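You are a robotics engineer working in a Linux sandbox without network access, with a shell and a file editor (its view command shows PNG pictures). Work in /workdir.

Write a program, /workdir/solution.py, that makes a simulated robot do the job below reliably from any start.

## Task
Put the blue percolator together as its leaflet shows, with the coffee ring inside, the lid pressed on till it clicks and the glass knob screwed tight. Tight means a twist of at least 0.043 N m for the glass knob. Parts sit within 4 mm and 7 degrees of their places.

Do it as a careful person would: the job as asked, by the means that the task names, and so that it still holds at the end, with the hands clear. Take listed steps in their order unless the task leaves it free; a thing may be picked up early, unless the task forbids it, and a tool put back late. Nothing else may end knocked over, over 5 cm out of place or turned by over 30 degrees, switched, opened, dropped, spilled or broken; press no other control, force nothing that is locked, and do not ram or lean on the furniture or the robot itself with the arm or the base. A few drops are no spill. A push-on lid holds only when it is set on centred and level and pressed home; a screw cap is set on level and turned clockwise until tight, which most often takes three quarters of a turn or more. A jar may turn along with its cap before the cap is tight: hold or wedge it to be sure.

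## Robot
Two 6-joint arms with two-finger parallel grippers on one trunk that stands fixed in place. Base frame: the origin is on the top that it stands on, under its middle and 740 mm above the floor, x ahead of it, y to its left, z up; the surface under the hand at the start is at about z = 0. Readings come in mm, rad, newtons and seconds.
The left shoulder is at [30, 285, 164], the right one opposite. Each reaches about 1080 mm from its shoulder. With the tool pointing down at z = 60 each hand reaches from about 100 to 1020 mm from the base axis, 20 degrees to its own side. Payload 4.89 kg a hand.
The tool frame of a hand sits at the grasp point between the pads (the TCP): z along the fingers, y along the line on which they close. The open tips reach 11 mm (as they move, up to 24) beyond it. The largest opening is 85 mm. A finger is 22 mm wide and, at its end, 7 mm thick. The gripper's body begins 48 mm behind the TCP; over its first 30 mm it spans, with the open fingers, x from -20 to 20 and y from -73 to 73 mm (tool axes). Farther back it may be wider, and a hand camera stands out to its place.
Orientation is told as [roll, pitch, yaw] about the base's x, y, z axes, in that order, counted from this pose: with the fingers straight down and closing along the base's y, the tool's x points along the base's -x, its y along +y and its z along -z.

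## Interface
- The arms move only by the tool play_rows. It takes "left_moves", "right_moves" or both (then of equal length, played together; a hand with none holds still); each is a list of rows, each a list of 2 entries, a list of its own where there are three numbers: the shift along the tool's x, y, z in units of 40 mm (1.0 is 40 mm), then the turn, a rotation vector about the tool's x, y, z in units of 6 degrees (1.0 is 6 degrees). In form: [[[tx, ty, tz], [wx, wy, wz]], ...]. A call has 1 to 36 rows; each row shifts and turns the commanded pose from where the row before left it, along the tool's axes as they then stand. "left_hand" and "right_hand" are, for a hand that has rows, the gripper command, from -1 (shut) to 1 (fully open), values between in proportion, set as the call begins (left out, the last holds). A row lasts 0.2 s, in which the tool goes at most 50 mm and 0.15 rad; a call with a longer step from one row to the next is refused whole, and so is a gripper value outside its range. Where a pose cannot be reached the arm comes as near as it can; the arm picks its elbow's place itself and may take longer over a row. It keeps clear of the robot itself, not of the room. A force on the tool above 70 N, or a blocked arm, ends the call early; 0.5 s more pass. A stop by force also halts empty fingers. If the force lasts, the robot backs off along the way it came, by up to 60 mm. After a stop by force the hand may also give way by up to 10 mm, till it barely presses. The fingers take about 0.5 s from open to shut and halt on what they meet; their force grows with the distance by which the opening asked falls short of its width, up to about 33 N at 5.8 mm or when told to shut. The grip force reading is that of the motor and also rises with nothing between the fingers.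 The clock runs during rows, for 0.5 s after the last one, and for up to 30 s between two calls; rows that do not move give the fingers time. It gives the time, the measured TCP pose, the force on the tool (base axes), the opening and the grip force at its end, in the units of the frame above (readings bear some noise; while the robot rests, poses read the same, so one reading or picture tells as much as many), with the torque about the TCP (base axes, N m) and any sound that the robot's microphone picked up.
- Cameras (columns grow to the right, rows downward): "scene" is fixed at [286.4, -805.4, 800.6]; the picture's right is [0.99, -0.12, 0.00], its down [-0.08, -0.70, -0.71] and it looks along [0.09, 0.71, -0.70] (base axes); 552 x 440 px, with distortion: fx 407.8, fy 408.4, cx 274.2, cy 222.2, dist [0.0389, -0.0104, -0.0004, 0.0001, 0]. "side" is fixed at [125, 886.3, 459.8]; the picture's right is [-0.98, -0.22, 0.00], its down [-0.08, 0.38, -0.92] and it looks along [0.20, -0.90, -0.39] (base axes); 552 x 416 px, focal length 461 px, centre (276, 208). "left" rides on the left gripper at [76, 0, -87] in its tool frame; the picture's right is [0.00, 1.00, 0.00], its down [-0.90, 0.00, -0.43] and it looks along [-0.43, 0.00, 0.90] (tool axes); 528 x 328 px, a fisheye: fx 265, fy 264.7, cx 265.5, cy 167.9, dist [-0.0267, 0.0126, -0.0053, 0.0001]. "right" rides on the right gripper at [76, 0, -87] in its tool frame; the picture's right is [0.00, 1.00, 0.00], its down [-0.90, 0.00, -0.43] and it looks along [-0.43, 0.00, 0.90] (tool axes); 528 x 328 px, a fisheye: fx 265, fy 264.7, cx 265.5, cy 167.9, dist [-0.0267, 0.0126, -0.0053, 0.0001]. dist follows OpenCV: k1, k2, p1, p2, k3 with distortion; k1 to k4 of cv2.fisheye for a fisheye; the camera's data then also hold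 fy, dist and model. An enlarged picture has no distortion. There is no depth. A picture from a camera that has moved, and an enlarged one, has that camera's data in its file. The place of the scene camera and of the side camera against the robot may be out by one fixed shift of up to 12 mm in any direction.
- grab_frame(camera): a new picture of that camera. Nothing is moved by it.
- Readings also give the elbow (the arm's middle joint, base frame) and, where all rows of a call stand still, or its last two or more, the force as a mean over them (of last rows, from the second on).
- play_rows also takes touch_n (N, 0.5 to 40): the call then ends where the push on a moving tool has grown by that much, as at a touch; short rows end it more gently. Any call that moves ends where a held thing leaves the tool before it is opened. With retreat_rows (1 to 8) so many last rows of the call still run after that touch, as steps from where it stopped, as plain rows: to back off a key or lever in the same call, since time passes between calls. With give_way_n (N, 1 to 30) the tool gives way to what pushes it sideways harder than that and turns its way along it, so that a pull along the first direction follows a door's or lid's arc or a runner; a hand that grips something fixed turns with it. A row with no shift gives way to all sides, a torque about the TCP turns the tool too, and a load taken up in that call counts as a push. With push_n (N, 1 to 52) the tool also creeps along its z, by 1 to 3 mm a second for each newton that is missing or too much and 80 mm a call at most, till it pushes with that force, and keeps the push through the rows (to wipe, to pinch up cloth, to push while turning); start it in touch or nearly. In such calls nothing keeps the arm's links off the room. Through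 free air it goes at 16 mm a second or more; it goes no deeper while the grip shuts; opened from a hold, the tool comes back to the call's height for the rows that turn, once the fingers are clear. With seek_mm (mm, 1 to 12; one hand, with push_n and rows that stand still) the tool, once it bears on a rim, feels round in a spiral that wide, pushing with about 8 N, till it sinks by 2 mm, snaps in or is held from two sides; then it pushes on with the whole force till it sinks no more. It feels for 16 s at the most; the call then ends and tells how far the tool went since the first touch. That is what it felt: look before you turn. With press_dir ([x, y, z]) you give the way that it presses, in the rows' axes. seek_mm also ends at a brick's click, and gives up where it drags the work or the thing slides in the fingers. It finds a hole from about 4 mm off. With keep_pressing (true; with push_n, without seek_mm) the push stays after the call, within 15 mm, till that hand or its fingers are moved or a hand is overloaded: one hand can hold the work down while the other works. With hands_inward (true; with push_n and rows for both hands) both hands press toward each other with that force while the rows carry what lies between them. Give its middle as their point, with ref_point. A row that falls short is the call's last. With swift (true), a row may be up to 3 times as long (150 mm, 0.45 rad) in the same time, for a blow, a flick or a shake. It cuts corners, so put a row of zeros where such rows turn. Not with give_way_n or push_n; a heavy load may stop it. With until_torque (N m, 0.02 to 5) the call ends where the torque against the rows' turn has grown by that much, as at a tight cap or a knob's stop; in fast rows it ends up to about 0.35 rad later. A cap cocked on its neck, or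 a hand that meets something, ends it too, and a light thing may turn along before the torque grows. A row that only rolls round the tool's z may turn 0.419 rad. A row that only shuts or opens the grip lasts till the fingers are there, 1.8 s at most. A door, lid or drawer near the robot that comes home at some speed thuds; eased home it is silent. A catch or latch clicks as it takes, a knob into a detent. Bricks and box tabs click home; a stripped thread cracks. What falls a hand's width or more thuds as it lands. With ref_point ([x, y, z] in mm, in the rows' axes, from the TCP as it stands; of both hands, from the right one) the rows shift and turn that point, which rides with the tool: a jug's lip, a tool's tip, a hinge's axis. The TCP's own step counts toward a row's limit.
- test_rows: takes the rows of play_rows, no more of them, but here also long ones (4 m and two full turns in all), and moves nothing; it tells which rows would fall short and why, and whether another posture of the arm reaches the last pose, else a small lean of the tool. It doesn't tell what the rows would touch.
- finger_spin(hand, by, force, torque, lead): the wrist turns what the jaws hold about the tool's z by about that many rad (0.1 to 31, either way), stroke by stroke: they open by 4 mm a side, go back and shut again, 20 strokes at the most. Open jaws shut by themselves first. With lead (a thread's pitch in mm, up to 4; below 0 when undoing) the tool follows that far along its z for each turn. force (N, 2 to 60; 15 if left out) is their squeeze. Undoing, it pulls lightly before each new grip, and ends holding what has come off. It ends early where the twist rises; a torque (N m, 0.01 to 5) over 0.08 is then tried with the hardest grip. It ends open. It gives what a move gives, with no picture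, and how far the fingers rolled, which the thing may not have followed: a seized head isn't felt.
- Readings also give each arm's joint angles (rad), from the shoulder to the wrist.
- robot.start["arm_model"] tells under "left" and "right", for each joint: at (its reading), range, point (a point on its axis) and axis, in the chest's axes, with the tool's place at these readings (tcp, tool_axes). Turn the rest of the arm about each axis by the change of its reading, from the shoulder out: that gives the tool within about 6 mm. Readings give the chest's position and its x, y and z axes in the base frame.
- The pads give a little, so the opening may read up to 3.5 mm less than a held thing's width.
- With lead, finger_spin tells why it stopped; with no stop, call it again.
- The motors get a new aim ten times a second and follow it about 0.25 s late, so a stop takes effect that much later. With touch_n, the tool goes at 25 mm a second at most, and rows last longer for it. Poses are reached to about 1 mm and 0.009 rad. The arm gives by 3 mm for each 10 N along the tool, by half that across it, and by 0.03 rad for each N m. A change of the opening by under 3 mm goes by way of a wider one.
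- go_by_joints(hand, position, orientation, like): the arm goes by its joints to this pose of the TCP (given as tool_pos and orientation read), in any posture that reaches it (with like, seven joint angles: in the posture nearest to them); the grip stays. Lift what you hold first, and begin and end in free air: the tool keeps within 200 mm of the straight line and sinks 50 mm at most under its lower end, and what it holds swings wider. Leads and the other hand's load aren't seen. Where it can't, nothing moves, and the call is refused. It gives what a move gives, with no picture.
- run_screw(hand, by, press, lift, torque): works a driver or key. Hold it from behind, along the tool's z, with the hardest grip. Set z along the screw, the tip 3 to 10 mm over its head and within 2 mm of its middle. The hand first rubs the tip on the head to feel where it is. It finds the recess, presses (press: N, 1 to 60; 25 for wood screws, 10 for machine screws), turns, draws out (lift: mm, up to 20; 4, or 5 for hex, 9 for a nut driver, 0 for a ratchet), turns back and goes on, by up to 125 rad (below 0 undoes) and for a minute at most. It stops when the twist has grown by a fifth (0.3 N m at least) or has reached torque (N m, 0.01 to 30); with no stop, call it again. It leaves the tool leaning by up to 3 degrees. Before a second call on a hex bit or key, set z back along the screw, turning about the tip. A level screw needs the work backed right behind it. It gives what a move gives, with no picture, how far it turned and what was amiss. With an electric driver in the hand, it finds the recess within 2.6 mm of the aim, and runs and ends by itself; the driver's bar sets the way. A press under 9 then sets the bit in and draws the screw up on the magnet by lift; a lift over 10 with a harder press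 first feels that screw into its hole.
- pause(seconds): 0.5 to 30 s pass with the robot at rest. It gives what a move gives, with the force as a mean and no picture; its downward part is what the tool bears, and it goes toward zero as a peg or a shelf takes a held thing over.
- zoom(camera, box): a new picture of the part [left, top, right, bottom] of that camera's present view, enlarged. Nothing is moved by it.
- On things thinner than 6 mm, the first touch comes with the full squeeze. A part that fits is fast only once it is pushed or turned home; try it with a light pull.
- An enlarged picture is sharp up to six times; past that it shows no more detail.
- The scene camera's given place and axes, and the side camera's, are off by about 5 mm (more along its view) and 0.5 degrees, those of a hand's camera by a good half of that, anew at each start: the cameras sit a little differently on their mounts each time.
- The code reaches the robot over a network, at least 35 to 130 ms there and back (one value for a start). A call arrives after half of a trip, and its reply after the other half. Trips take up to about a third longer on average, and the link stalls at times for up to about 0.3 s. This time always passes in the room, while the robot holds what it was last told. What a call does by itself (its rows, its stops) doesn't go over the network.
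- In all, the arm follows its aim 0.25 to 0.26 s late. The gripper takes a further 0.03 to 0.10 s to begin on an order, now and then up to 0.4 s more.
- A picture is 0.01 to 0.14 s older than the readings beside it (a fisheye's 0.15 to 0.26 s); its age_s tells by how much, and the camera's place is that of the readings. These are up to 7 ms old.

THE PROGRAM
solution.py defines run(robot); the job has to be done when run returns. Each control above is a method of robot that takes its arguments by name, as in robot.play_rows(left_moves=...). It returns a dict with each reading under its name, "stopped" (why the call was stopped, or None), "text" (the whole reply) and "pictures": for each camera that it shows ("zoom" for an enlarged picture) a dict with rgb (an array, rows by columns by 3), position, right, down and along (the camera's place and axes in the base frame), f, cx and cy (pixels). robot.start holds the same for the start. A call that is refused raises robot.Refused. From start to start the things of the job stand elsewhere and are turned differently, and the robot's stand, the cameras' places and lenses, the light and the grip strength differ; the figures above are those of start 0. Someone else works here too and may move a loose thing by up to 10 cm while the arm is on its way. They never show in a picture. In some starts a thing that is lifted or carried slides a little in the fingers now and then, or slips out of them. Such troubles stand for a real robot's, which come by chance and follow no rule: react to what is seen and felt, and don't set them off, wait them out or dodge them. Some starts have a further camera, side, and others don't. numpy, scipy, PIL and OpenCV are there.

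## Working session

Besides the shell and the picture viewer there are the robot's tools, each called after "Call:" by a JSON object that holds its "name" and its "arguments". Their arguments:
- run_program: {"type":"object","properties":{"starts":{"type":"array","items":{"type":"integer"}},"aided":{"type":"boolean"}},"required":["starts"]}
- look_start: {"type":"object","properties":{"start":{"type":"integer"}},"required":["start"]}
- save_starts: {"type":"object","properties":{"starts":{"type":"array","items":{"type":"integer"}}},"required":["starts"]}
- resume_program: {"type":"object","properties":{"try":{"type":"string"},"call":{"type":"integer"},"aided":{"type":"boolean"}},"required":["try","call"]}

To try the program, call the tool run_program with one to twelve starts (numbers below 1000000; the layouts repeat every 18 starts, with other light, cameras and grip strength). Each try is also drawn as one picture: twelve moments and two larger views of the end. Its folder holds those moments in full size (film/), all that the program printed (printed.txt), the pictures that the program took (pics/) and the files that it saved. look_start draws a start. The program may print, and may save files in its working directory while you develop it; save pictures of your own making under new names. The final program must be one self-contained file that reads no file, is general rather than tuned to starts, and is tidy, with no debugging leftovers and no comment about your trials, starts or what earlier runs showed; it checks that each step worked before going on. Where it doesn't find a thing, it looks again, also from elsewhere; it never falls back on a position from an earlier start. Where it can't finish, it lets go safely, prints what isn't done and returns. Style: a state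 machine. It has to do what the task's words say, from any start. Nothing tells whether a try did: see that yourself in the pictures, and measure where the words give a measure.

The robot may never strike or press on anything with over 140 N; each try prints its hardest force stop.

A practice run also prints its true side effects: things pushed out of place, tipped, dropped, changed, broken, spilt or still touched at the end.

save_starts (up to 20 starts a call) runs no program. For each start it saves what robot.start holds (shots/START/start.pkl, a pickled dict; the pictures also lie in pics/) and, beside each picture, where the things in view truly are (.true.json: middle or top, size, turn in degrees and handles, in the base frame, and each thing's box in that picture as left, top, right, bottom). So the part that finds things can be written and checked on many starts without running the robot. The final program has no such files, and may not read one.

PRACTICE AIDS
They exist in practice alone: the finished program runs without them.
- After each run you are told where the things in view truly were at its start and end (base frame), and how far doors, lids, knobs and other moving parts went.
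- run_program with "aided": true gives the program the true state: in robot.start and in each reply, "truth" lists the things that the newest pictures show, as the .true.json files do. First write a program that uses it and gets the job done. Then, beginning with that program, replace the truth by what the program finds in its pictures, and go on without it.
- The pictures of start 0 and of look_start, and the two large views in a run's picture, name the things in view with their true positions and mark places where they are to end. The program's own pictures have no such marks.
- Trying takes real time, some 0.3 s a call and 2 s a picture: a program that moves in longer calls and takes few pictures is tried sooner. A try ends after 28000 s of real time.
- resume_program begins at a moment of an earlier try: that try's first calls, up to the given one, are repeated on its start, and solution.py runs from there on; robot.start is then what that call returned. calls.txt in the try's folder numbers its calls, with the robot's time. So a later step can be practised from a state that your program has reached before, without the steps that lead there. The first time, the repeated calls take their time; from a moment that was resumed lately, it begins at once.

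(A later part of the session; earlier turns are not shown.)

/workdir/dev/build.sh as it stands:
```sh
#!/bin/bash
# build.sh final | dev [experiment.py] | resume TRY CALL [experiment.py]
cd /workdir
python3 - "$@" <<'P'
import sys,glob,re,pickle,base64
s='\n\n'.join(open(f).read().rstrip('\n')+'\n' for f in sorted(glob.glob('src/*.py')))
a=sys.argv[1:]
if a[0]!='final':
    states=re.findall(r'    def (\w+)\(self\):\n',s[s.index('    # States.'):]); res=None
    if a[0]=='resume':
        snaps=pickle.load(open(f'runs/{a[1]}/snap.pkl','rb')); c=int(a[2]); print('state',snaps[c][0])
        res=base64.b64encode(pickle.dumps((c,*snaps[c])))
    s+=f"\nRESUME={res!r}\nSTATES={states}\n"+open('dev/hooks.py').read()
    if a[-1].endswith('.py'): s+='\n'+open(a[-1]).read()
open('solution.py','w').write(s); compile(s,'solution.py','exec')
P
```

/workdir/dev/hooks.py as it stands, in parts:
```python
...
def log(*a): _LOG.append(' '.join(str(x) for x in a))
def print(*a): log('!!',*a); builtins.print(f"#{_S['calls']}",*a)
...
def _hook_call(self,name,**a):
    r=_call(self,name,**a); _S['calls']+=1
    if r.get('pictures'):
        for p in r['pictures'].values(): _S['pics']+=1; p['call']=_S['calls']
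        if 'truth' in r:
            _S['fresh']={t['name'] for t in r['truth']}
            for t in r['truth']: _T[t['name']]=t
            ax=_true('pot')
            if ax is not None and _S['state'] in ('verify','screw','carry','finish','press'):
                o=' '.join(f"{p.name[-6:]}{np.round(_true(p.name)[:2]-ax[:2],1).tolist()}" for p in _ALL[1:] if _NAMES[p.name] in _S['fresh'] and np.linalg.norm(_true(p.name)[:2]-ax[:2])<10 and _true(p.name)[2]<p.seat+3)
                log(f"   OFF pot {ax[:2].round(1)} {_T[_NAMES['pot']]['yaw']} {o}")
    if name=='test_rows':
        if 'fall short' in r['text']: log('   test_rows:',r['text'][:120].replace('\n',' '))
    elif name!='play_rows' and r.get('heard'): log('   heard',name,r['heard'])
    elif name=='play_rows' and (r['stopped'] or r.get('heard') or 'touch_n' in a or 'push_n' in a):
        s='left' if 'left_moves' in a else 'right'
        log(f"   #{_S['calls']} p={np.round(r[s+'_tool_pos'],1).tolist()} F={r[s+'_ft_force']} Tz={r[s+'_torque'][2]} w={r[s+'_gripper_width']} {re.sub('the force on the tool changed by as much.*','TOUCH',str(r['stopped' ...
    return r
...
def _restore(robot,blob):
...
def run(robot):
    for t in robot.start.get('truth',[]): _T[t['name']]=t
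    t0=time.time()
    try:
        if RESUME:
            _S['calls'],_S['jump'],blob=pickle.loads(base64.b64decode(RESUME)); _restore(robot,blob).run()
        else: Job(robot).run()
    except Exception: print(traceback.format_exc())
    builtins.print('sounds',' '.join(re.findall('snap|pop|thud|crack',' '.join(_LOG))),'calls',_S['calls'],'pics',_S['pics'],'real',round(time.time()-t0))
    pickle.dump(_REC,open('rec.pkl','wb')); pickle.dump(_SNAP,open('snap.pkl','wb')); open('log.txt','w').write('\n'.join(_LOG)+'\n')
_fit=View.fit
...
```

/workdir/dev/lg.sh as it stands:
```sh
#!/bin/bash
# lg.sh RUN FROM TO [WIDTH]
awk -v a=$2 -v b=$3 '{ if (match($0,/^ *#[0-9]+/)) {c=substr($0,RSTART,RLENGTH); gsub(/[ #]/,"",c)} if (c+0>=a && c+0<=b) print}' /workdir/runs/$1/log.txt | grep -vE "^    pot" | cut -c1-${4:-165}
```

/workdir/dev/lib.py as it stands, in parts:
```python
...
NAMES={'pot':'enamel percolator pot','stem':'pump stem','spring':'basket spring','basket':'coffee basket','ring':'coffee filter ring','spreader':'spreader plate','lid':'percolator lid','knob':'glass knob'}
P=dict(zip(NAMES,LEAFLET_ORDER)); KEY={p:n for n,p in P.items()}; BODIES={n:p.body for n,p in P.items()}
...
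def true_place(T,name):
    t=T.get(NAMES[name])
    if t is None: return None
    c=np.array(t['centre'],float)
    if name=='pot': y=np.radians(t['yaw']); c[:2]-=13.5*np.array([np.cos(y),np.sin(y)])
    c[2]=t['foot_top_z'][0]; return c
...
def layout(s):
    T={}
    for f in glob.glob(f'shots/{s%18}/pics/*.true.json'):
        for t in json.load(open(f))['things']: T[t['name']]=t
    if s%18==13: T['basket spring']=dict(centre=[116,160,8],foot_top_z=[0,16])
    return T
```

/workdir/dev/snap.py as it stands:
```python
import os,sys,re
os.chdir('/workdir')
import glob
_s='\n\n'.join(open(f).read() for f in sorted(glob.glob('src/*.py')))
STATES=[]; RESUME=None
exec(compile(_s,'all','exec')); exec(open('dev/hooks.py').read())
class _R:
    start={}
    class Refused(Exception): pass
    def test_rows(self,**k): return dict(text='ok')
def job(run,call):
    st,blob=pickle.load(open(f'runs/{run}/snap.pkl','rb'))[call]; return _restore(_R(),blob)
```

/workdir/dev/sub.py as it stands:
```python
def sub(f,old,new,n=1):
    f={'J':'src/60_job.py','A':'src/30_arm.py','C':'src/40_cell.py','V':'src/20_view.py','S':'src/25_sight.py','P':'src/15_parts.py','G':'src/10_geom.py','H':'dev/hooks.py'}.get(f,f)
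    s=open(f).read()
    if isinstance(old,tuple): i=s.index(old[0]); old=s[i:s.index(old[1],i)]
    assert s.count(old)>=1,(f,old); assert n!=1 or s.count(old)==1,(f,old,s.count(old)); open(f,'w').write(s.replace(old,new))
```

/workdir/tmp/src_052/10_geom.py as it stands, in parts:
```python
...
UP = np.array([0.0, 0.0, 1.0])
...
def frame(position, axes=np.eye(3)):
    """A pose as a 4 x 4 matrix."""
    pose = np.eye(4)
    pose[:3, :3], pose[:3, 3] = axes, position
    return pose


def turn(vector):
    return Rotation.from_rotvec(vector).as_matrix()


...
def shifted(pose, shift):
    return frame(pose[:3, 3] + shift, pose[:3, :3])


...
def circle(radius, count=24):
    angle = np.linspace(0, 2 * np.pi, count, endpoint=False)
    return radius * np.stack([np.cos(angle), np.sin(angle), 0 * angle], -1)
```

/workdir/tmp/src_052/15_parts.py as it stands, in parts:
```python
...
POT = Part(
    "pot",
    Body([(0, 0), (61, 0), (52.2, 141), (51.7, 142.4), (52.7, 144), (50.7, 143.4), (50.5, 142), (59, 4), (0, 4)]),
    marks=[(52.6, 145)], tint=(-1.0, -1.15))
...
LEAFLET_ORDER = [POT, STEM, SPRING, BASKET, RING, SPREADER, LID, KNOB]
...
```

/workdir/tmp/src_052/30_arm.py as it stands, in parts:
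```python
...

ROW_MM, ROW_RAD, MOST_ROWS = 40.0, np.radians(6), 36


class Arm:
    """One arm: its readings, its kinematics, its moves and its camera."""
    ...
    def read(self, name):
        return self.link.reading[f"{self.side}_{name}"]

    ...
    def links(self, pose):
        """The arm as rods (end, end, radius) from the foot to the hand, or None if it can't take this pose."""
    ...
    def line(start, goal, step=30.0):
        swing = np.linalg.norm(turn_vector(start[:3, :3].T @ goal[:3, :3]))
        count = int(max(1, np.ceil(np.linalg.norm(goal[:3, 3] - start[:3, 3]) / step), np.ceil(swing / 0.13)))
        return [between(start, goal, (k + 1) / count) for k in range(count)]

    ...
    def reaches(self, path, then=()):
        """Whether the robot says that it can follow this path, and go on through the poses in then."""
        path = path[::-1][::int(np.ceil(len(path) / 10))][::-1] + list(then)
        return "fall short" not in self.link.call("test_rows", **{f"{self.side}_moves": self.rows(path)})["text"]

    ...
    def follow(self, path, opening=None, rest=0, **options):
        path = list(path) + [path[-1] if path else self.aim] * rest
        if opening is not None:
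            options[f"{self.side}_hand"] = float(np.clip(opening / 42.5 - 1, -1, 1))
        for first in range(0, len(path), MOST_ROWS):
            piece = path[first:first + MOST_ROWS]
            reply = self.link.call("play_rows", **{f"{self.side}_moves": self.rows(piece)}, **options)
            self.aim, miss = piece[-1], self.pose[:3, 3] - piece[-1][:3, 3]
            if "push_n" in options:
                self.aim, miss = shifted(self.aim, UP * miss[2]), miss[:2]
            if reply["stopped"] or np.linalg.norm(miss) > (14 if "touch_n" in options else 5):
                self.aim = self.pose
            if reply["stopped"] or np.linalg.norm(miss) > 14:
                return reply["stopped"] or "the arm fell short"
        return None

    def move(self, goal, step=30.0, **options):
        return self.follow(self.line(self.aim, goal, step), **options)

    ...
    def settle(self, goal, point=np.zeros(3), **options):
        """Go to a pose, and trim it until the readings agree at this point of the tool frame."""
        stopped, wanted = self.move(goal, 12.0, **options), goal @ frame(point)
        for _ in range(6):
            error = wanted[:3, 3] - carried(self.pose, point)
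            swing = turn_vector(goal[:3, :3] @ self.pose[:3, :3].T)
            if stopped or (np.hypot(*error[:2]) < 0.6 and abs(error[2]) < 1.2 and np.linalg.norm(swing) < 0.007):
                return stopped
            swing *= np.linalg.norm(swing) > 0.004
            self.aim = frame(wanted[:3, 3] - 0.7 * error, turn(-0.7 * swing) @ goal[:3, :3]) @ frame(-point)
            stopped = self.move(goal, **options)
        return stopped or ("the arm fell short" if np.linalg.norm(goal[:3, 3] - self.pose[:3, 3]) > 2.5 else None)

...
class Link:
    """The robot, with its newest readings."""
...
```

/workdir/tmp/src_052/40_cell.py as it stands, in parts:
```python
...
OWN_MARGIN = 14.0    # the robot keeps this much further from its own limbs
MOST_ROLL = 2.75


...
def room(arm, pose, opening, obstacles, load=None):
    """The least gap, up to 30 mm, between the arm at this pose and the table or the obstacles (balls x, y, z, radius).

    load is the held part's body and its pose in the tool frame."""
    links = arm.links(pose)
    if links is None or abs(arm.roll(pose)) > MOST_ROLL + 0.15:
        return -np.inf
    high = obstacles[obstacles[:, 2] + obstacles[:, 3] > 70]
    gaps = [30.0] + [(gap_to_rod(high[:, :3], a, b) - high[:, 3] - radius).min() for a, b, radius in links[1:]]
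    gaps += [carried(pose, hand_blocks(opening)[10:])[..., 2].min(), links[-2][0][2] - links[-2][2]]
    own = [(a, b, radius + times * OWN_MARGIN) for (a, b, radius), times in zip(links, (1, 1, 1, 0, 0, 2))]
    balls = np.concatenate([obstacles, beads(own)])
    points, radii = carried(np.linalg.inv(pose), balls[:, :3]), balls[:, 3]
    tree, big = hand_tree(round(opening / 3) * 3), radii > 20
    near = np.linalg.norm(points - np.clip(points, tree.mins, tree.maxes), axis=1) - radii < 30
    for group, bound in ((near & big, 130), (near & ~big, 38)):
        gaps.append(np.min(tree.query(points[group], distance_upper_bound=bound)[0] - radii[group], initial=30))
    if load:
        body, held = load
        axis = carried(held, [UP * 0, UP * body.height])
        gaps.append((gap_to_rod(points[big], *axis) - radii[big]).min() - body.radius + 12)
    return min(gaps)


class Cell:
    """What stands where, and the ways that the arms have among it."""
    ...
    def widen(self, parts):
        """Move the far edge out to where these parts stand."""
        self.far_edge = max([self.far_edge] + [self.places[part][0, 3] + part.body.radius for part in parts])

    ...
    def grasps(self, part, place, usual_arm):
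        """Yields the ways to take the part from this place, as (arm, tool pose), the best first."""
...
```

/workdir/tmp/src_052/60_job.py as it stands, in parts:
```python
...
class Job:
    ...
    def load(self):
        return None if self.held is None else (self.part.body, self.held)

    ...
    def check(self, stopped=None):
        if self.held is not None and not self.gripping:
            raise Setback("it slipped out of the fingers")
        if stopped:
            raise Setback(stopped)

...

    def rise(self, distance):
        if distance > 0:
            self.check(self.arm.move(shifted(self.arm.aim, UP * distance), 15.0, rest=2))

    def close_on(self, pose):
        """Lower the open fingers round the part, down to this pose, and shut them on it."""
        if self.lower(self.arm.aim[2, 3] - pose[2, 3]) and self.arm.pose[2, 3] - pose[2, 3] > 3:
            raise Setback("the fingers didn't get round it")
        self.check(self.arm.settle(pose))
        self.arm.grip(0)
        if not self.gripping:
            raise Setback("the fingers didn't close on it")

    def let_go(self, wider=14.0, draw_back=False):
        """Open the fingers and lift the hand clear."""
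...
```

```bash
cd /workdir; grep -c "fell short" runs/0[34]*/printed.txt | grep -v ":0" | tr '\n' ' '; echo; sed -n 296,322p runs/053_start120/calls.txt | tr '\n' ';'; ls runs/053_start120/pics | sort -n | tail -4
```

```text
runs/030_start54/printed.txt:1 runs/033_start54/printed.txt:2 runs/034_start54/printed.txt:1 runs/036_start54/printed.txt:1 runs/036_start56/printed.txt:6 runs/038_start64/printed.txt:2 runs/040_start72/printed.txt:1 runs/042_start73/printed.txt:1 runs/047_start78/printed.txt:2 runs/048_start72/printed.txt:1 runs/048_start79/printed.txt:11 
296 415.7 s test_rows;297 415.9 s test_rows;298 416.1 s test_rows;299 416.3 s test_rows;300 416.5 s test_rows;301 416.8 s test_rows;302 416.9 s test_rows;303 417.1 s test_rows;304 417.2 s test_rows;305 417.4 s test_rows;306 417.6 s test_rows;307 417.7 s test_rows;308 417.9 s test_rows;309 418.1 s test_rows;310 418.4 s test_rows;311 419.2 s test_rows;312 419.4 s test_rows;313 419.5 s test_rows;314 420.6 s test_rows;315 420.9 s test_rows;316 421.5 s test_rows;317 421.8 s test_rows;318 422.1 s test_rows;319 422.4 s test_rows;320 422.7 s test_rows;321 423.0 s test_rows;322 423.9 s test_rows;287_zoom.json
287_zoom.png
290_zoom.json
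290_zoom.png
```

View /workdir/runs/053_start120/film.png

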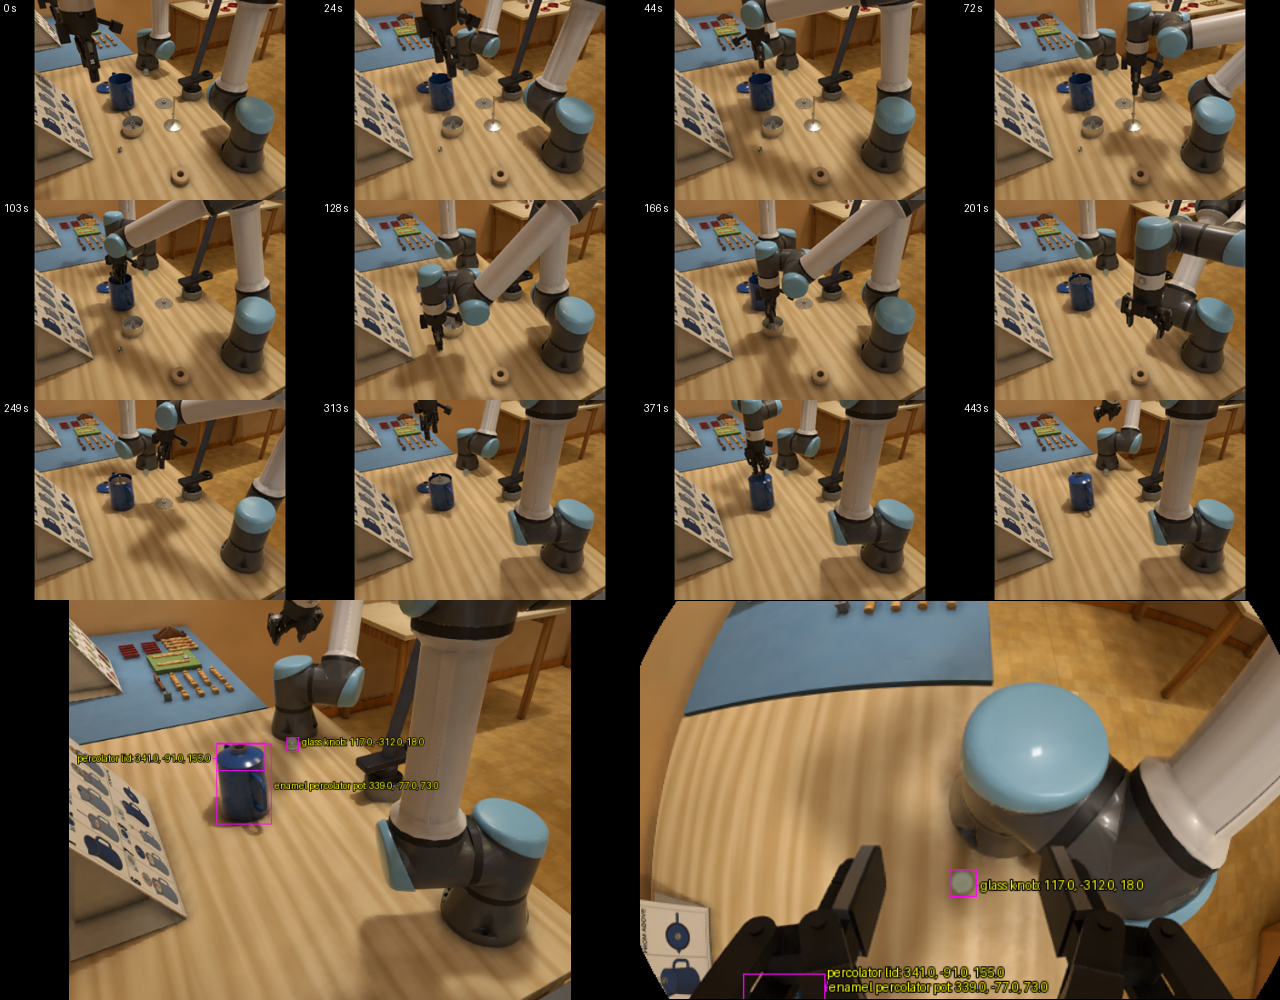

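```bash
cd /workdir; cat > tmp/ed.py <<'E'
exec(open('dev/sub.py').read())
sub('H','''    if name=='test_rows':
''','''    if name=='play_rows' and 'out of reach' in r['text']:
        s='left' if 'left_moves' in a else 'right'
        log(f"   #{_S['calls']} SHORT p={np.round(r[s+'_tool_pos'],1).tolist()} w={r[s+'_gripper_width']} q={np.round(r[s+'_joint angles'],2).tolist()}",r['text'].split('as the arm can:')[-1][:100].replace('\\n',' '))
    if name=='test_rows':
''')
s=open('dev/hooks.py').read()
s+='''_reaches=Arm.reaches; _TESTS=[]
def _hook_reaches(a,path,then=()):
    ok=_reaches(a,path,then); _TESTS.append((_S['calls'],_S['state'],a.side,a.opening,path[::-1][::int(np.ceil(len(path)/10))][::-1]+list(then),a.link.reading['text'])); return ok
Arm.reaches=_hook_reaches
'''
s=s.replace("pickle.dump(_REC,open('rec.pkl','wb'));","pickle.dump(_REC,open('rec.pkl','wb')); pickle.dump(_TESTS,open('tests.pkl','wb'));")
open('dev/hooks.py','w').write(s)
E
python3 tmp/ed.py; dev/build.sh dev; cat dev/e_self.py | head -30; for s in 100 101 102 103 104 105 106 107 108 109 110 111; do echo -n "$s:$(grep -c test_rows runs/052_start$s/calls.txt) "; done;  for s in 112 113 114 115 116 117 118 119 120; do echo -n "$s:$(grep -c test_rows runs/053_start$s/calls.txt) "; done
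```

```text
def before(j,state):
    if state=='choose' and not _S.get('did'):
        _S['did']=1; arm=j.cell.arms[1]; j.park(j.cell.arms[0]); j.travel(frame([400,-330,330],FINGERS_DOWN),85,arm=arm)
        rng=np.random.default_rng(0); out=[]
        while len(out)<400:
            r=rng.uniform(125,260); a=rng.uniform(-0.3,1.4); part=[LID,SPRING,BASKET,STEM][rng.integers(4)]
            pose=part.grasp(frame([arm.base[0]+r*np.cos(a),arm.base[1]+r*np.sin(a),0]),rng.uniform(0,6.28),np.radians(rng.choice([0,10,20,30])))
            far=np.array([[5000.,0,100,30]])
            if abs(arm.roll(pose))>MOST_ROLL or not arm.links(pose): continue
            g=min(room(arm,shifted(pose,UP*z),part.width+part.slack,far) for z in (0,50,100,150,210))
            if g<5: continue
            hover=shifted(pose,UP*max(90,225-pose[2,3])); path=arm.sweep(arm.aim,hover); path=path[::-1][::int(np.ceil(len(path)/10))][::-1]+[between(hover,pose,.5),pose]
            t=j.link.robot.test_rows(right_moves=arm.rows(path))['text']
            out.append((pose,part.name,g,len(path),t))
        pickle.dump(out,open('self.pkl','wb')); return 'end'
100:41 101:40 102:72 103:42 104:42 105:40 106:52 107:42 108:42 109:40 110:42 111:51 112:66 113:44 114:42 115:43 116:41 117:41 118:41 119:41 120:99 
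```

Call:
{"name": "run_program", "arguments": {"starts": [120,112], "aided": true}}

```text
start 120: the program ran to its end; ended at 432 s after 348 calls; force stops 0; side effects: none; picture: runs/054_start120/film.png
truly, at the start (base frame, mm): enamel percolator pot middle [339.0, -77.0, 73.0], turned 99.0 degrees; pump stem middle [199.0, 155.0, 80.0], turned 147.0 degrees; basket spring middle [452.0, 189.0, 8.0], turned 9.0 degrees; coffee basket middle [365.0, 106.0, 23.0], turned 103.0 degrees; coffee filter ring middle [311.0, 397.0, 13.0], turned 154.0 degrees; spreader plate middle [158.0, -6.0, 9.0], turned -128.0 degrees; percolator lid middle [372.0, -270.0, 18.0], turned -11.0 degrees; glass knob middle [117.0, -312.0, 18.0], turned 62.0 degrees; percolator leaflet middle [649.0, -25.0, 133.0], turned -90.0 degrees
truly, at the end (base frame, mm): enamel percolator pot middle [339.0, -77.0, 73.0], turned 99.0 degrees; pump stem middle [341.0, -91.0, 84.0], turned 132.0 degrees; basket spring middle [340.0, -91.0, 77.0], turned -52.0 degrees; coffee basket middle [341.0, -91.0, 107.0], turned 88.0 degrees; coffee filter ring middle [341.0, -92.0, 101.0], turned 81.0 degrees; spreader plate middle [341.0, -91.0, 139.0], turned -112.0 degrees; percolator lid middle [341.0, -91.0, 155.0], turned 17.0 degrees; glass knob middle [118.0, -312.0, 18.0], turned 63.0 degrees; small grate middle [440.0, 890.0, 21.0], turned -88.0 degrees; small grate middle [270.0, 890.0, 21.0], turned -92.0 degrees; red knob middle [355.0, 760.0, 14.0], turned -40.0 degrees; burner cap middle [440.0, 760.0, 8.0], turned -90.0 degrees; red knob middle [270.0, 760.0, 14.0], turned -155.0 degrees
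#267 glass knob, grasp: the arm fell short
#268 glass knob, recover: the arm fell short
#269 glass knob, recover: the arm fell short
#270 glass knob, recover: the arm fell short
#271 glass knob, recover: the arm fell short
#272 glass knob, recover: the arm fell short
#273 glass knob, recover: the arm fell short
#274 glass knob, recover: the arm fell short
#275 glass knob, recover: the arm fell short
#276 glass knob, recover: the arm fell short
#277 glass knob, recover: the arm fell short
#277 Not done: glass knob. The glass knob: the arm fell short.
#345 glass knob, give_up: the arm fell short
sounds snap calls 348 pics 57 real 643

start 112: the program ran to its end; ended at 552 s after 369 calls; force stops 0; side effects: none; picture: runs/054_start112/film.png
truly, at the start (base frame, mm): enamel percolator pot middle [169.0, -66.0, 73.0], turned -13.0 degrees; pump stem middle [224.0, 128.0, 80.0], turned -48.0 degrees; basket spring middle [394.0, 254.0, 8.0], turned -121.0 degrees; coffee basket middle [252.0, 303.0, 23.0], turned 28.0 degrees; coffee filter ring middle [343.0, 80.0, 13.0], turned -128.0 degrees; spreader plate middle [199.0, -273.0, 9.0], turned -6.0 degrees; percolator lid middle [336.0, -298.0, 18.0], turned -79.0 degrees; glass knob middle [320.0, -107.0, 18.0], turned 57.0 degrees; percolator leaflet middle [599.0, -25.0, 133.0], turned -90.0 degrees
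truly, at the end (base frame, mm): enamel percolator pot middle [169.0, -66.0, 73.0], turned -13.0 degrees; pump stem middle [155.0, -63.0, 84.0], turned -74.0 degrees; basket spring middle [155.0, -64.0, 77.0], turned -170.0 degrees; coffee basket middle [253.0, 303.0, 23.0], turned 25.0 degrees; coffee filter ring middle [343.0, 80.0, 13.0], turned -128.0 degrees; spreader plate middle [199.0, -273.0, 9.0], turned -6.0 degrees; percolator lid middle [336.0, -298.0, 18.0], turned -79.0 degrees; glass knob middle [320.0, -107.0, 18.0], turned 57.0 degrees; short log middle [258.0, -850.0, 10.0], turned -91.0 degrees; short log middle [202.0, -850.0, 10.0], turned -89.0 degrees; long log middle [258.0, -1000.0, 10.0], turned -91.0 degrees; short log middle [146.0, -850.0, 10.0], turned -92.0 degrees
#129 basket, grasp: the arm fell short
#148 basket, grasp: the arm fell short
#166 basket, grasp: the arm fell short
#184 basket, grasp: the arm fell short
#204 basket, grasp: the arm fell short
#231 basket, grasp: the arm fell short
#250 basket, grasp: the arm fell short
#280 basket, grasp: it slipped out of the fingers
#325 basket, grasp: the arm fell short
#346 basket, grasp: the arm fell short
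#366 basket, grasp: the arm fell short
#366 Not done: basket, coffee ring, spreader plate, lid, glass knob. The basket: the arm fell short.
sounds  calls 369 pics 54 real 642
```

```bash
cd /workdir; dev/lg.sh 054_start120 240 268 215 | grep -v OFF | uniq -w 40 -c | tail -22; echo;  dev/lg.sh 054_start112 112 186 215 | grep -vE "OFF|fit|find|approach|recover|None" | uniq -w 22 -c | head -30
```

```text
      1    #243 fit pot q=0.66 moved=[0.4, 0.5, 0.0] tilt=0.0 err=[0.2, -1.7, 0.0] true tilt 0
      1 #245 t=351 insert lid
      1    #246 p=[340.0, -91.5, 200.9] F=[-0.8, -0.2, -0.8] Tz=-0.01 w=34.1 None 
      1    #249 p=[340.5, -91.6, 187.5] F=[0.9, 0.9, 0.1] Tz=-0.01 w=33.7 row 11 (right hand): TOUCH 
      1 #249 t=357 press lid
      1    #250 p=[341.3, -91.2, 185.1] F=[-0.8, 0.6, -0.3] Tz=0.03 w=33.7 row 12 (right hand): TOUCH snap
      1 #252 t=363 advance lid
      1 #252 t=363 choose glass knob
      1     right lean 40 roll 0.7
      1 #254 t=368 find glass knob
      1    #255 fit glass knob q=0.70 moved=[1.2, -2.3, 0.0] tilt=0.0 err=[0.2, -2.3, 0.0] true tilt 0
      1 #255 t=368 approach glass knob
      1    #257 p=[113.2, -305.2, 75.9] F=[-0.2, 0.6, 0.2] Tz=0.01 w=58.0 None 
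      1    #258 fit glass knob q=0.83 moved=[0.2, 0.1, 0.0] tilt=0.0 err=[0.4, -2.2, 0.0] true tilt 0
      1 #263 t=382 grasp glass knob
      1    #264 p=[117.8, -304.4, 37.4] F=[0.6, -0.4, -0.3] Tz=0.0 w=58.0 None 
      1    #267 SHORT p=[117.6, -304.9, 42.6] w=33.5 q=[0.86, -0.24, 0.0, 2.66, 1.86, 2.01, -0.58]  row 1 (row 1: the arm would meet the robot's body; short by 8.0 mm and 0.0 rad) right joints allow 
      1 !! glass knob, grasp: the arm fell short
      1 #267 t=387 recover glass knob
      1    #268 SHORT p=[117.7, -304.9, 42.5] w=33.5 q=[0.86, -0.24, 0.0, 2.66, 1.86, 2.01, -0.58]  row 1 (row 1: the arm would meet the robot's body; short by 15.0 mm and 0.0 rad) right joints allow
      1 !! glass knob, recover: the arm fell short
      1 #268 t=388 recover glass knob

      1 #121 t=176 grasp basket
      1    #122 SHORT p=[251.8, 302.8, 54.1] w=34.6 q=[-0.09, -0.63, 0.0, 2.77, 2.14, 1.57, 0.69]  row 7 (row 7: the arm would meet the robot's body; short by 5.0 mm and 0.0 rad) right_tool_pos: [35
      1    #124 SHORT p=[251.8, 302.8, 54.1] w=34.6 q=[-0.09, -0.63, 0.0, 2.77, 2.14, 1.57, 0.69]  row 1 (row 1: the arm would meet the robot's body; short by 4.0 mm and 0.0 rad) right_tool_pos: [35
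      1    #125 SHORT p=[251.8, 302.8, 54.1] w=34.6 q=[-0.09, -0.63, 0.0, 2.77, 2.14, 1.57, 0.69]  row 1 (row 1: the arm would meet the robot's body; short by 4.0 mm and 0.0 rad) right_tool_pos: [35
      1    #126 SHORT p=[251.8, 302.8, 54.1] w=34.6 q=[-0.09, -0.63, 0.0, 2.77, 2.14, 1.57, 0.69]  row 1 (row 1: the arm would meet the robot's body; short by 3.0 mm and 0.0 rad) right_tool_pos: [35
      1    #127 SHORT p=[251.8, 302.8, 54.1] w=34.6 q=[-0.09, -0.63, 0.0, 2.77, 2.14, 1.57, 0.69]  row 1 (row 1: the arm would meet the robot's body; short by 3.0 mm and 0.0 rad) right_tool_pos: [35
      1    #128 SHORT p=[251.8, 302.8, 54.1] w=34.6 q=[-0.09, -0.63, 0.0, 2.77, 2.14, 1.57, 0.69]  row 1 (row 1: the arm would meet the robot's body; short by 3.0 mm and 0.0 rad) right_tool_pos: [35
      1    #129 SHORT p=[251.8, 302.8, 54.1] w=34.6 q=[-0.09, -0.63, 0.0, 2.77, 2.14, 1.57, 0.69]  row 1 (row 1: the arm would meet the robot's body; short by 4.0 mm and 0.0 rad) right_tool_pos: [35
      1 !! basket, grasp: the arm fell short
      1 #131 t=189 choose basket
      2    test_rows: left hand would fall short: row 13 (row 13: the arm would meet the robot's body; short by 5.0 mm and 0.0 rad; no clear p
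      1     left lean 0 roll -1.1
      1    #136 any basket {0: 0.76, 90: 0.22} -> ([251.5, 302.8, 22.5], 0, 0) true [252.0, 303.0, 23.0] 0 28.0
      1 #140 t=206 grasp basket
      1    #141 SHORT p=[252.6, 303.2, 53.3] w=34.3 q=[-0.09, -0.62, 0.0, 2.77, 2.15, 1.57, -1.14]  row 7 (row 7: the arm would meet the robot's body; short by 5.0 mm and 0.0 rad) right_tool_pos: [35
      1    #143 SHORT p=[252.5, 303.2, 53.2] w=34.3 q=[-0.09, -0.62, 0.0, 2.77, 2.15, 1.57, -1.14]  row 1 (row 1: the arm would meet the robot's body; short by 4.0 mm and 0.0 rad) right_tool_pos: [35
      1    #145 SHORT p=[252.5, 303.2, 53.2] w=34.3 q=[-0.09, -0.62, 0.0, 2.77, 2.15, 1.57, -1.14]  row 1 (row 1: the arm would meet the robot's body; short by 3.0 mm and 0.0 rad) right_tool_pos: [35
      1    #146 SHORT p=[252.5, 303.2, 53.2] w=34.3 q=[-0.09, -0.62, 0.0, 2.77, 2.15, 1.57, -1.14]  row 1 (row 1: the arm would meet the robot's body; short by 3.0 mm and 0.0 rad) right_tool_pos: [35
      1    #148 SHORT p=[252.5, 303.2, 53.2] w=34.3 q=[-0.09, -0.62, 0.0, 2.77, 2.15, 1.57, -1.14]  row 1 (row 1: the arm would meet the robot's body; short by 4.0 mm and 0.0 rad) right_tool_pos: [35
      1 !! basket, grasp: the arm fell short
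      1 #150 t=219 choose basket
      1     left lean 0 roll 1.0
      1    #153 any basket {0: 0.82, 90: 0.24} -> ([251.5, 302.4, 22.5], 0, 0) true [252.0, 303.0, 23.0] 0 28.0
      1 #158 t=237 grasp basket
      1    #159 SHORT p=[252.0, 304.1, 54.0] w=34.9 q=[-0.1, -0.63, 0.0, 2.77, 2.14, 1.57, 0.95]  row 7 (row 7: the arm would meet the robot's body; short by 5.0 mm and 0.0 rad) right_tool_pos: [35
      1    #161 SHORT p=[252.0, 304.1, 53.9] w=34.9 q=[-0.1, -0.63, 0.0, 2.77, 2.14, 1.57, 0.95]  row 1 (row 1: the arm would meet the robot's body; short by 4.0 mm and 0.0 rad) right_tool_pos: [35
      1    #162 SHORT p=[252.0, 304.1, 53.9] w=34.9 q=[-0.1, -0.63, 0.0, 2.77, 2.14, 1.57, 0.95]  row 1 (row 1: the arm would meet the robot's body; short by 3.0 mm and 0.0 rad) right_tool_pos: [35
      1    #163 SHORT p=[252.0, 304.1, 53.9] w=34.9 q=[-0.1, -0.63, 0.0, 2.77, 2.14, 1.57, 0.95]  row 1 (row 1: the arm would meet the robot's body; short by 4.0 mm and 0.0 rad) right_tool_pos: [35
      1    #164 SHORT p=[252.0, 304.1, 54.0] w=34.9 q=[-0.1, -0.63, 0.0, 2.77, 2.14, 1.57, 0.95]  row 1 (row 1: the arm would meet the robot's body; short by 4.0 mm and 0.0 rad) right_tool_pos: [35
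      1    #165 SHORT p=[252.0, 304.1, 53.9] w=34.9 q=[-0.1, -0.63, 0.0, 2.77, 2.14, 1.57, 0.95]  row 1 (row 1: the arm would meet the robot's body; short by 4.0 mm and 0.0 rad) right_tool_pos: [35
```

```bash
cd /workdir; cat > dev/t65.py <<'E'
exec(open('dev/snap.py').read())
for run,c,side,p in (('054_start112',129,0,None),('051_start99',92,0,None)):
    j=job(run,c); a=j.cell.arms[side]; L=a.links(a.pose); builtins.print(run,a.read('joint angles')[3],np.linalg.norm(L[4][1]-a.base).round(1))
# model span against the span from the joint reading, over many runs
err=[]
for f in sorted(glob.glob('runs/05[14]*/snap.pkl')+glob.glob('runs/04[0-3]*/snap.pkl')):
    e=[]
    for c,(st,blob) in pickle.load(open(f,'rb')).items():
        try: j=_restore(_R(),blob)
        except Exception: break
        a=j.arm; L=a.links(a.pose); q=a.read('joint angles')[3]
        if L and q>2.45: e.append(np.linalg.norm(L[4][1]-a.base)-np.sqrt(425**2+392**2+2*425*392*np.cos(q)))
    if e: err.append((round(min(e)),round(max(e))))
builtins.print(err)
E
python3 dev/t65.py; ls dev/t3*.py | head -0; grep -l "grasps" dev/t*.py
```

```text
054_start112 2.77 154.9
051_start99 2.772 153.5
[(-1, 0), (-1, 0), (0, 1), (-1, 0), (0, 0), (0, 0), (0, 0), (0, 0), (0, 0), (0, 1), (-1, 0), (0, 0), (0, 0), (-1, 0), (0, 0), (0, 0), (-1, 0), (0, 0), (0, 1), (0, 1), (-1, 1), (-1, 0), (0, 1), (0, 0), (0, 1), (0, 0), (-1, 0), (0, 1), (0, 1), (0, 0)]
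dev/t31.py
dev/t5.py
```

```bash
cd /workdir; cat > tmp/ed.py <<'E'
exec(open('dev/sub.py').read())
sub('C','''MOST_ROLL = 2.75
''','''LEAST_SPAN = 156.0   # from shoulder to wrist, with the elbow folded as far as the robot allows
MOST_ROLL = 2.75
''')
sub('C','''    own = [(a, b, radius + times''','''    gaps.append(np.linalg.norm(links[4][1] - arm.base) - LEAST_SPAN)
    own = [(a, b, radius + times''')
sub('A','''ROW_MM, ROW_RAD, MOST_ROWS = 40.0, np.radians(6), 36
''','''ROW_MM, ROW_RAD, MOST_ROWS = 40.0, np.radians(6), 36
FELL_SHORT = "the arm fell short"
''')
sub('A','''reply["stopped"] or "the arm fell short"''','''reply["stopped"] or FELL_SHORT''')
sub('A','''("the arm fell short" if''','''(FELL_SHORT if''')
sub('J',('''    def rise(self, distance):''','''    def close_on('''),'''    def rise(self, distance):
        """Go up. Where the robot's own body is in the way, edge round it."""
        arm, goal = self.arm, shifted(self.arm.aim, UP * distance)
        stopped = arm.move(goal, 15.0, rest=2) if distance > 0 else None
        if stopped == FELL_SHORT:
            for aside in chain(circle(5, 8), circle(12, 8), circle(25, 8)):
                beside = shifted(arm.aim, aside)
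                path = [beside] + arm.line(beside, shifted(goal, aside), 15.0)
                if arm.reaches(path[:1], then=path[1:]):
                    stopped = arm.follow(path, rest=2, touch_n=8.0)
                    break
        self.check(stopped)

''')
E
python3 tmp/ed.py; cat dev/t31.py | head -30
```

```text
from lib import *
class R: pass
rng=np.random.default_rng(0); tally={}
for s in range(18):
    r=R(); r.start=pickle.load(open(f'shots/{s}/start.pkl','rb')); T=layout(s)
    link=Link(r); arms=[Arm(link,'left'),Arm(link,'right')]; cell=Cell(arms)
    for n,p in P.items(): cell.places[p]=frame(true_place(T,n),turn(UP*np.radians(T[NAMES[n]]['yaw'] if n=='pot' else 0)))
    cell.obstacles(arms[0])
    for p in LEAFLET_ORDER[1:]:
        home=cell.places.pop(p)[:3,3]
        for tilt in p.tumbles:
            for k in range(6):
                for _ in range(100):
                    spot=home+(cell.places[POT][:3,3]-home)*rng.uniform(0,.5)+rng.normal(0,50,3)*[1,1,0]
                    place=p.resting(spot,rng.uniform(0,6.3),np.radians(tilt))
                    if cell.is_free(p,place) and spot[0]<cell.far_edge+20: break
                g=list(cell.grasps(p,place,None)); best=min([slant(w,place) for _,w in g],default=9)
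                key='direct' if best<(1.15 if tilt<170 else 2.5) else 'some' if g else 'none'
                tally.setdefault((p.name,tilt),{}).setdefault(key,[]).append(spot[:2].round().tolist())
for k,v in tally.items(): print(k,{a:len(b) for a,b in v.items()},v.get('none',[])[:12])
```

```bash
cd /workdir; cat > dev/t66.py <<'E'
exec(open('dev/lib.py').read())
class R: pass
for s in range(18):
    r=R(); r.start=pickle.load(open(f'shots/{s}/start.pkl','rb')); T=layout(s)
    link=Link(r); arms=[Arm(link,'left'),Arm(link,'right')]; cell=Cell(arms)
    for n,p in P.items(): cell.places[p]=frame(true_place(T,n),turn(UP*np.radians(T[NAMES[n]]['yaw'] if n=='pot' else 0)))
    cell.widen(list(cell.places)); out=[]
    for p in LEAFLET_ORDER[1:]:
        g=list(islice(cell.grasps(p,cell.places[p],arms[0]),30))
        lean=round(np.degrees(np.arcsin(g[0][1][2,0]))) if g else None
        if len(g)<30 or lean: out.append(f"{KEY[p]}:{len(g)} lean {lean}")
        cell.places[p]=frame([*cell.places[POT][:2,3],p.seat])
    print(s,out)
E
python3 dev/t66.py; dev/build.sh dev
```

```text
0 ['spring:30 lean 10']
1 ['stem:30 lean 10', 'ring:30 lean -10']
2 ['stem:30 lean 10', 'spreader:29 lean 20']
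3 ['spring:30 lean 10', 'lid:30 lean 10']
4 ['basket:30 lean 10', 'spreader:27 lean 20']
5 ['ring:30 lean 10']
6 []
7 ['lid:11 lean 20', 'knob:27 lean 20']
8 ['ring:30 lean 10', 'spreader:30 lean 10']
9 ['spring:26 lean 20', 'spreader:30 lean 10', 'knob:11 lean 30']
10 ['spreader:15 lean 20']
11 ['spring:30 lean 10', 'knob:23 lean 20']
12 ['ring:30 lean 10', 'knob:7 lean 40']
13 ['ring:20 lean 20']
14 ['knob:30 lean 10']
15 ['spring:30 lean 10', 'lid:10 lean -20']
16 ['spring:30 lean 10', 'spreader:30 lean 20']
17 ['basket:9 lean 20', 'spreader:27 lean 20']
```

Call:
{"name": "run_program", "arguments": {"starts": [120,112,117,138], "aided": true}}

```text
start 120: the program ran to its end; ended at 527 s after 334 calls; force stops 0; side effects: none; picture: runs/055_start120/film.png
truly, at the start (base frame, mm): enamel percolator pot middle [339.0, -77.0, 73.0], turned 99.0 degrees; pump stem middle [199.0, 155.0, 80.0], turned 147.0 degrees; basket spring middle [452.0, 189.0, 8.0], turned 9.0 degrees; coffee basket middle [365.0, 106.0, 23.0], turned 103.0 degrees; coffee filter ring middle [311.0, 397.0, 13.0], turned 154.0 degrees; spreader plate middle [158.0, -6.0, 9.0], turned -128.0 degrees; percolator lid middle [372.0, -270.0, 18.0], turned -11.0 degrees; glass knob middle [117.0, -312.0, 18.0], turned 62.0 degrees; percolator leaflet middle [649.0, -25.0, 133.0], turned -90.0 degrees
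truly, at the end (base frame, mm): enamel percolator pot middle [340.0, -81.0, 73.0], turned 96.0 degrees; pump stem middle [341.0, -95.0, 84.0], turned 128.0 degrees; basket spring middle [342.0, -96.0, 77.0], turned 4.0 degrees; coffee basket middle [342.0, -95.0, 107.0], turned 85.0 degrees; coffee filter ring middle [343.0, -95.0, 101.0], turned 77.0 degrees; spreader plate middle [341.0, -95.0, 139.0], turned -115.0 degrees; percolator lid middle [341.0, -95.0, 155.0], turned 14.0 degrees; glass knob middle [341.0, -95.0, 184.0], turned 61.0 degrees; small grate middle [440.0, 890.0, 21.0], turned -88.0 degrees; small grate middle [270.0, 890.0, 21.0], turned -92.0 degrees; red knob middle [355.0, 760.0, 14.0], turned -40.0 degrees; percolator leaflet middle [649.0, -25.0, 133.0], turned -90.0 degrees; red knob middle [270.0, 760.0, 14.0], turned -155.0 degrees; burner cap middle [440.0, 760.0, 8.0], turned -90.0 degrees
sounds snap calls 334 pics 65 real 818

start 112: the program ran to its end; ended at 542 s after 363 calls; force stops 0; side effects: none; picture: runs/055_start112/film.png
truly, at the start (base frame, mm): enamel percolator pot middle [169.0, -66.0, 73.0], turned -13.0 degrees; pump stem middle [224.0, 128.0, 80.0], turned -48.0 degrees; basket spring middle [394.0, 254.0, 8.0], turned -121.0 degrees; coffee basket middle [252.0, 303.0, 23.0], turned 28.0 degrees; coffee filter ring middle [343.0, 80.0, 13.0], turned -128.0 degrees; spreader plate middle [199.0, -273.0, 9.0], turned -6.0 degrees; percolator lid middle [336.0, -298.0, 18.0], turned -79.0 degrees; glass knob middle [320.0, -107.0, 18.0], turned 57.0 degrees; percolator leaflet middle [599.0, -25.0, 133.0], turned -90.0 degrees
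truly, at the end (base frame, mm): enamel percolator pot middle [170.0, -61.0, 73.0], turned -25.0 degrees; pump stem middle [157.0, -54.0, 84.0], turned -89.0 degrees; basket spring middle [156.0, -54.0, 77.0], turned 176.0 degrees; coffee basket middle [156.0, -54.0, 107.0], turned -76.0 degrees; coffee filter ring middle [157.0, -56.0, 101.0], turned -175.0 degrees; spreader plate middle [157.0, -55.0, 139.0], turned 26.0 degrees; percolator lid middle [157.0, -55.0, 155.0], turned -30.0 degrees; glass knob middle [157.0, -55.0, 184.0], turned 76.0 degrees; small grate middle [390.0, 890.0, 21.0], turned -88.0 degrees; burner cap middle [390.0, 760.0, 8.0], turned -90.0 degrees; red knob middle [305.0, 760.0, 14.0], turned -40.0 degrees; small grate middle [220.0, 890.0, 21.0], turned -92.0 degrees; red knob middle [220.0, 760.0, 14.0], turned -155.0 degrees
sounds snap calls 363 pics 65 real 885

start 117: the program ran to its end; ended at 545 s after 361 calls; force stops 0; side effects: none; picture: runs/055_start117/film.png
truly, at the start (base frame, mm): enamel percolator pot middle [252.0, -135.0, 73.0], turned 170.0 degrees; pump stem middle [269.0, 63.0, 80.0], turned 34.0 degrees; basket spring middle [188.0, 276.0, 8.0], turned 97.0 degrees; coffee basket middle [420.0, 53.0, 23.0], turned -90.0 degrees; coffee filter ring middle [346.0, 221.0, 13.0], turned -165.0 degrees; spreader plate middle [32.0, -169.0, 9.0], turned 68.0 degrees; percolator lid middle [331.0, -297.0, 18.0], turned -166.0 degrees; glass knob middle [194.0, -428.0, 18.0], turned 7.0 degrees; percolator leaflet middle [584.0, -97.0, 133.0], turned -92.0 degrees
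truly, at the end (base frame, mm): enamel percolator pot middle [260.0, -133.0, 73.0], turned 166.0 degrees; pump stem middle [274.0, -135.0, 84.0], turned 14.0 degrees; coffee basket middle [275.0, -136.0, 107.0], turned -117.0 degrees; coffee filter ring middle [273.0, -137.0, 101.0], turned 147.0 degrees; spreader plate middle [274.0, -136.0, 139.0], turned 93.0 degrees; percolator lid middle [274.0, -136.0, 155.0], turned -140.0 degrees; glass knob middle [274.0, -136.0, 184.0], turned 64.0 degrees; small grate middle [390.0, 840.0, 21.0], turned -88.0 degrees; percolator leaflet middle [584.0, -97.0, 133.0], turned -92.0 degrees; small grate middle [220.0, 840.0, 21.0], turned -92.0 degrees; red knob middle [305.0, 710.0, 14.0], turned -40.0 degrees; burner cap middle [390.0, 710.0, 8.0], turned -90.0 degrees; red knob middle [220.0, 710.0, 14.0], turned -155.0 degrees
#112 basket, approach: it isn't where it was
sounds snap calls 361 pics 70 real 860

start 138: the program ran to its end; ended at 525 s after 340 calls; force stops 0; side effects: none; picture: runs/055_start138/film.png
truly, at the start (base frame, mm): enamel percolator pot middle [339.0, -77.0, 73.0], turned 99.0 degrees; pump stem middle [199.0, 155.0, 80.0], turned 147.0 degrees; basket spring middle [452.0, 189.0, 8.0], turned 9.0 degrees; coffee basket middle [365.0, 106.0, 23.0], turned 103.0 degrees; coffee filter ring middle [311.0, 397.0, 13.0], turned 154.0 degrees; spreader plate middle [158.0, -6.0, 9.0], turned -128.0 degrees; percolator lid middle [372.0, -270.0, 18.0], turned -11.0 degrees; glass knob middle [117.0, -312.0, 18.0], turned 62.0 degrees; percolator leaflet middle [649.0, -25.0, 133.0], turned -90.0 degrees
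truly, at the end (base frame, mm): enamel percolator pot middle [340.0, -76.0, 73.0], turned 95.0 degrees; pump stem middle [342.0, -89.0, 84.0], turned 127.0 degrees; basket spring middle [342.0, -88.0, 77.0], turned -57.0 degrees; coffee basket middle [342.0, -90.0, 107.0], turned 82.0 degrees; coffee filter ring middle [343.0, -89.0, 101.0], turned 77.0 degrees; spreader plate middle [343.0, -89.0, 139.0], turned -116.0 degrees; percolator lid middle [341.0, -90.0, 155.0], turned 14.0 degrees; glass knob middle [341.0, -90.0, 184.0], turned 60.0 degrees; small grate middle [440.0, 890.0, 21.0], turned -88.0 degrees; small grate middle [270.0, 890.0, 21.0], turned -92.0 degrees; percolator leaflet middle [649.0, -25.0, 133.0], turned -90.0 degrees; red knob middle [355.0, 760.0, 14.0], turned -40.0 degrees; red knob middle [270.0, 760.0, 14.0], turned -155.0 degrees; burner cap middle [440.0, 760.0, 8.0], turned -90.0 degrees
#266 glass knob, grasp: the arm fell short
sounds snap calls 340 pics 65 real 809
```

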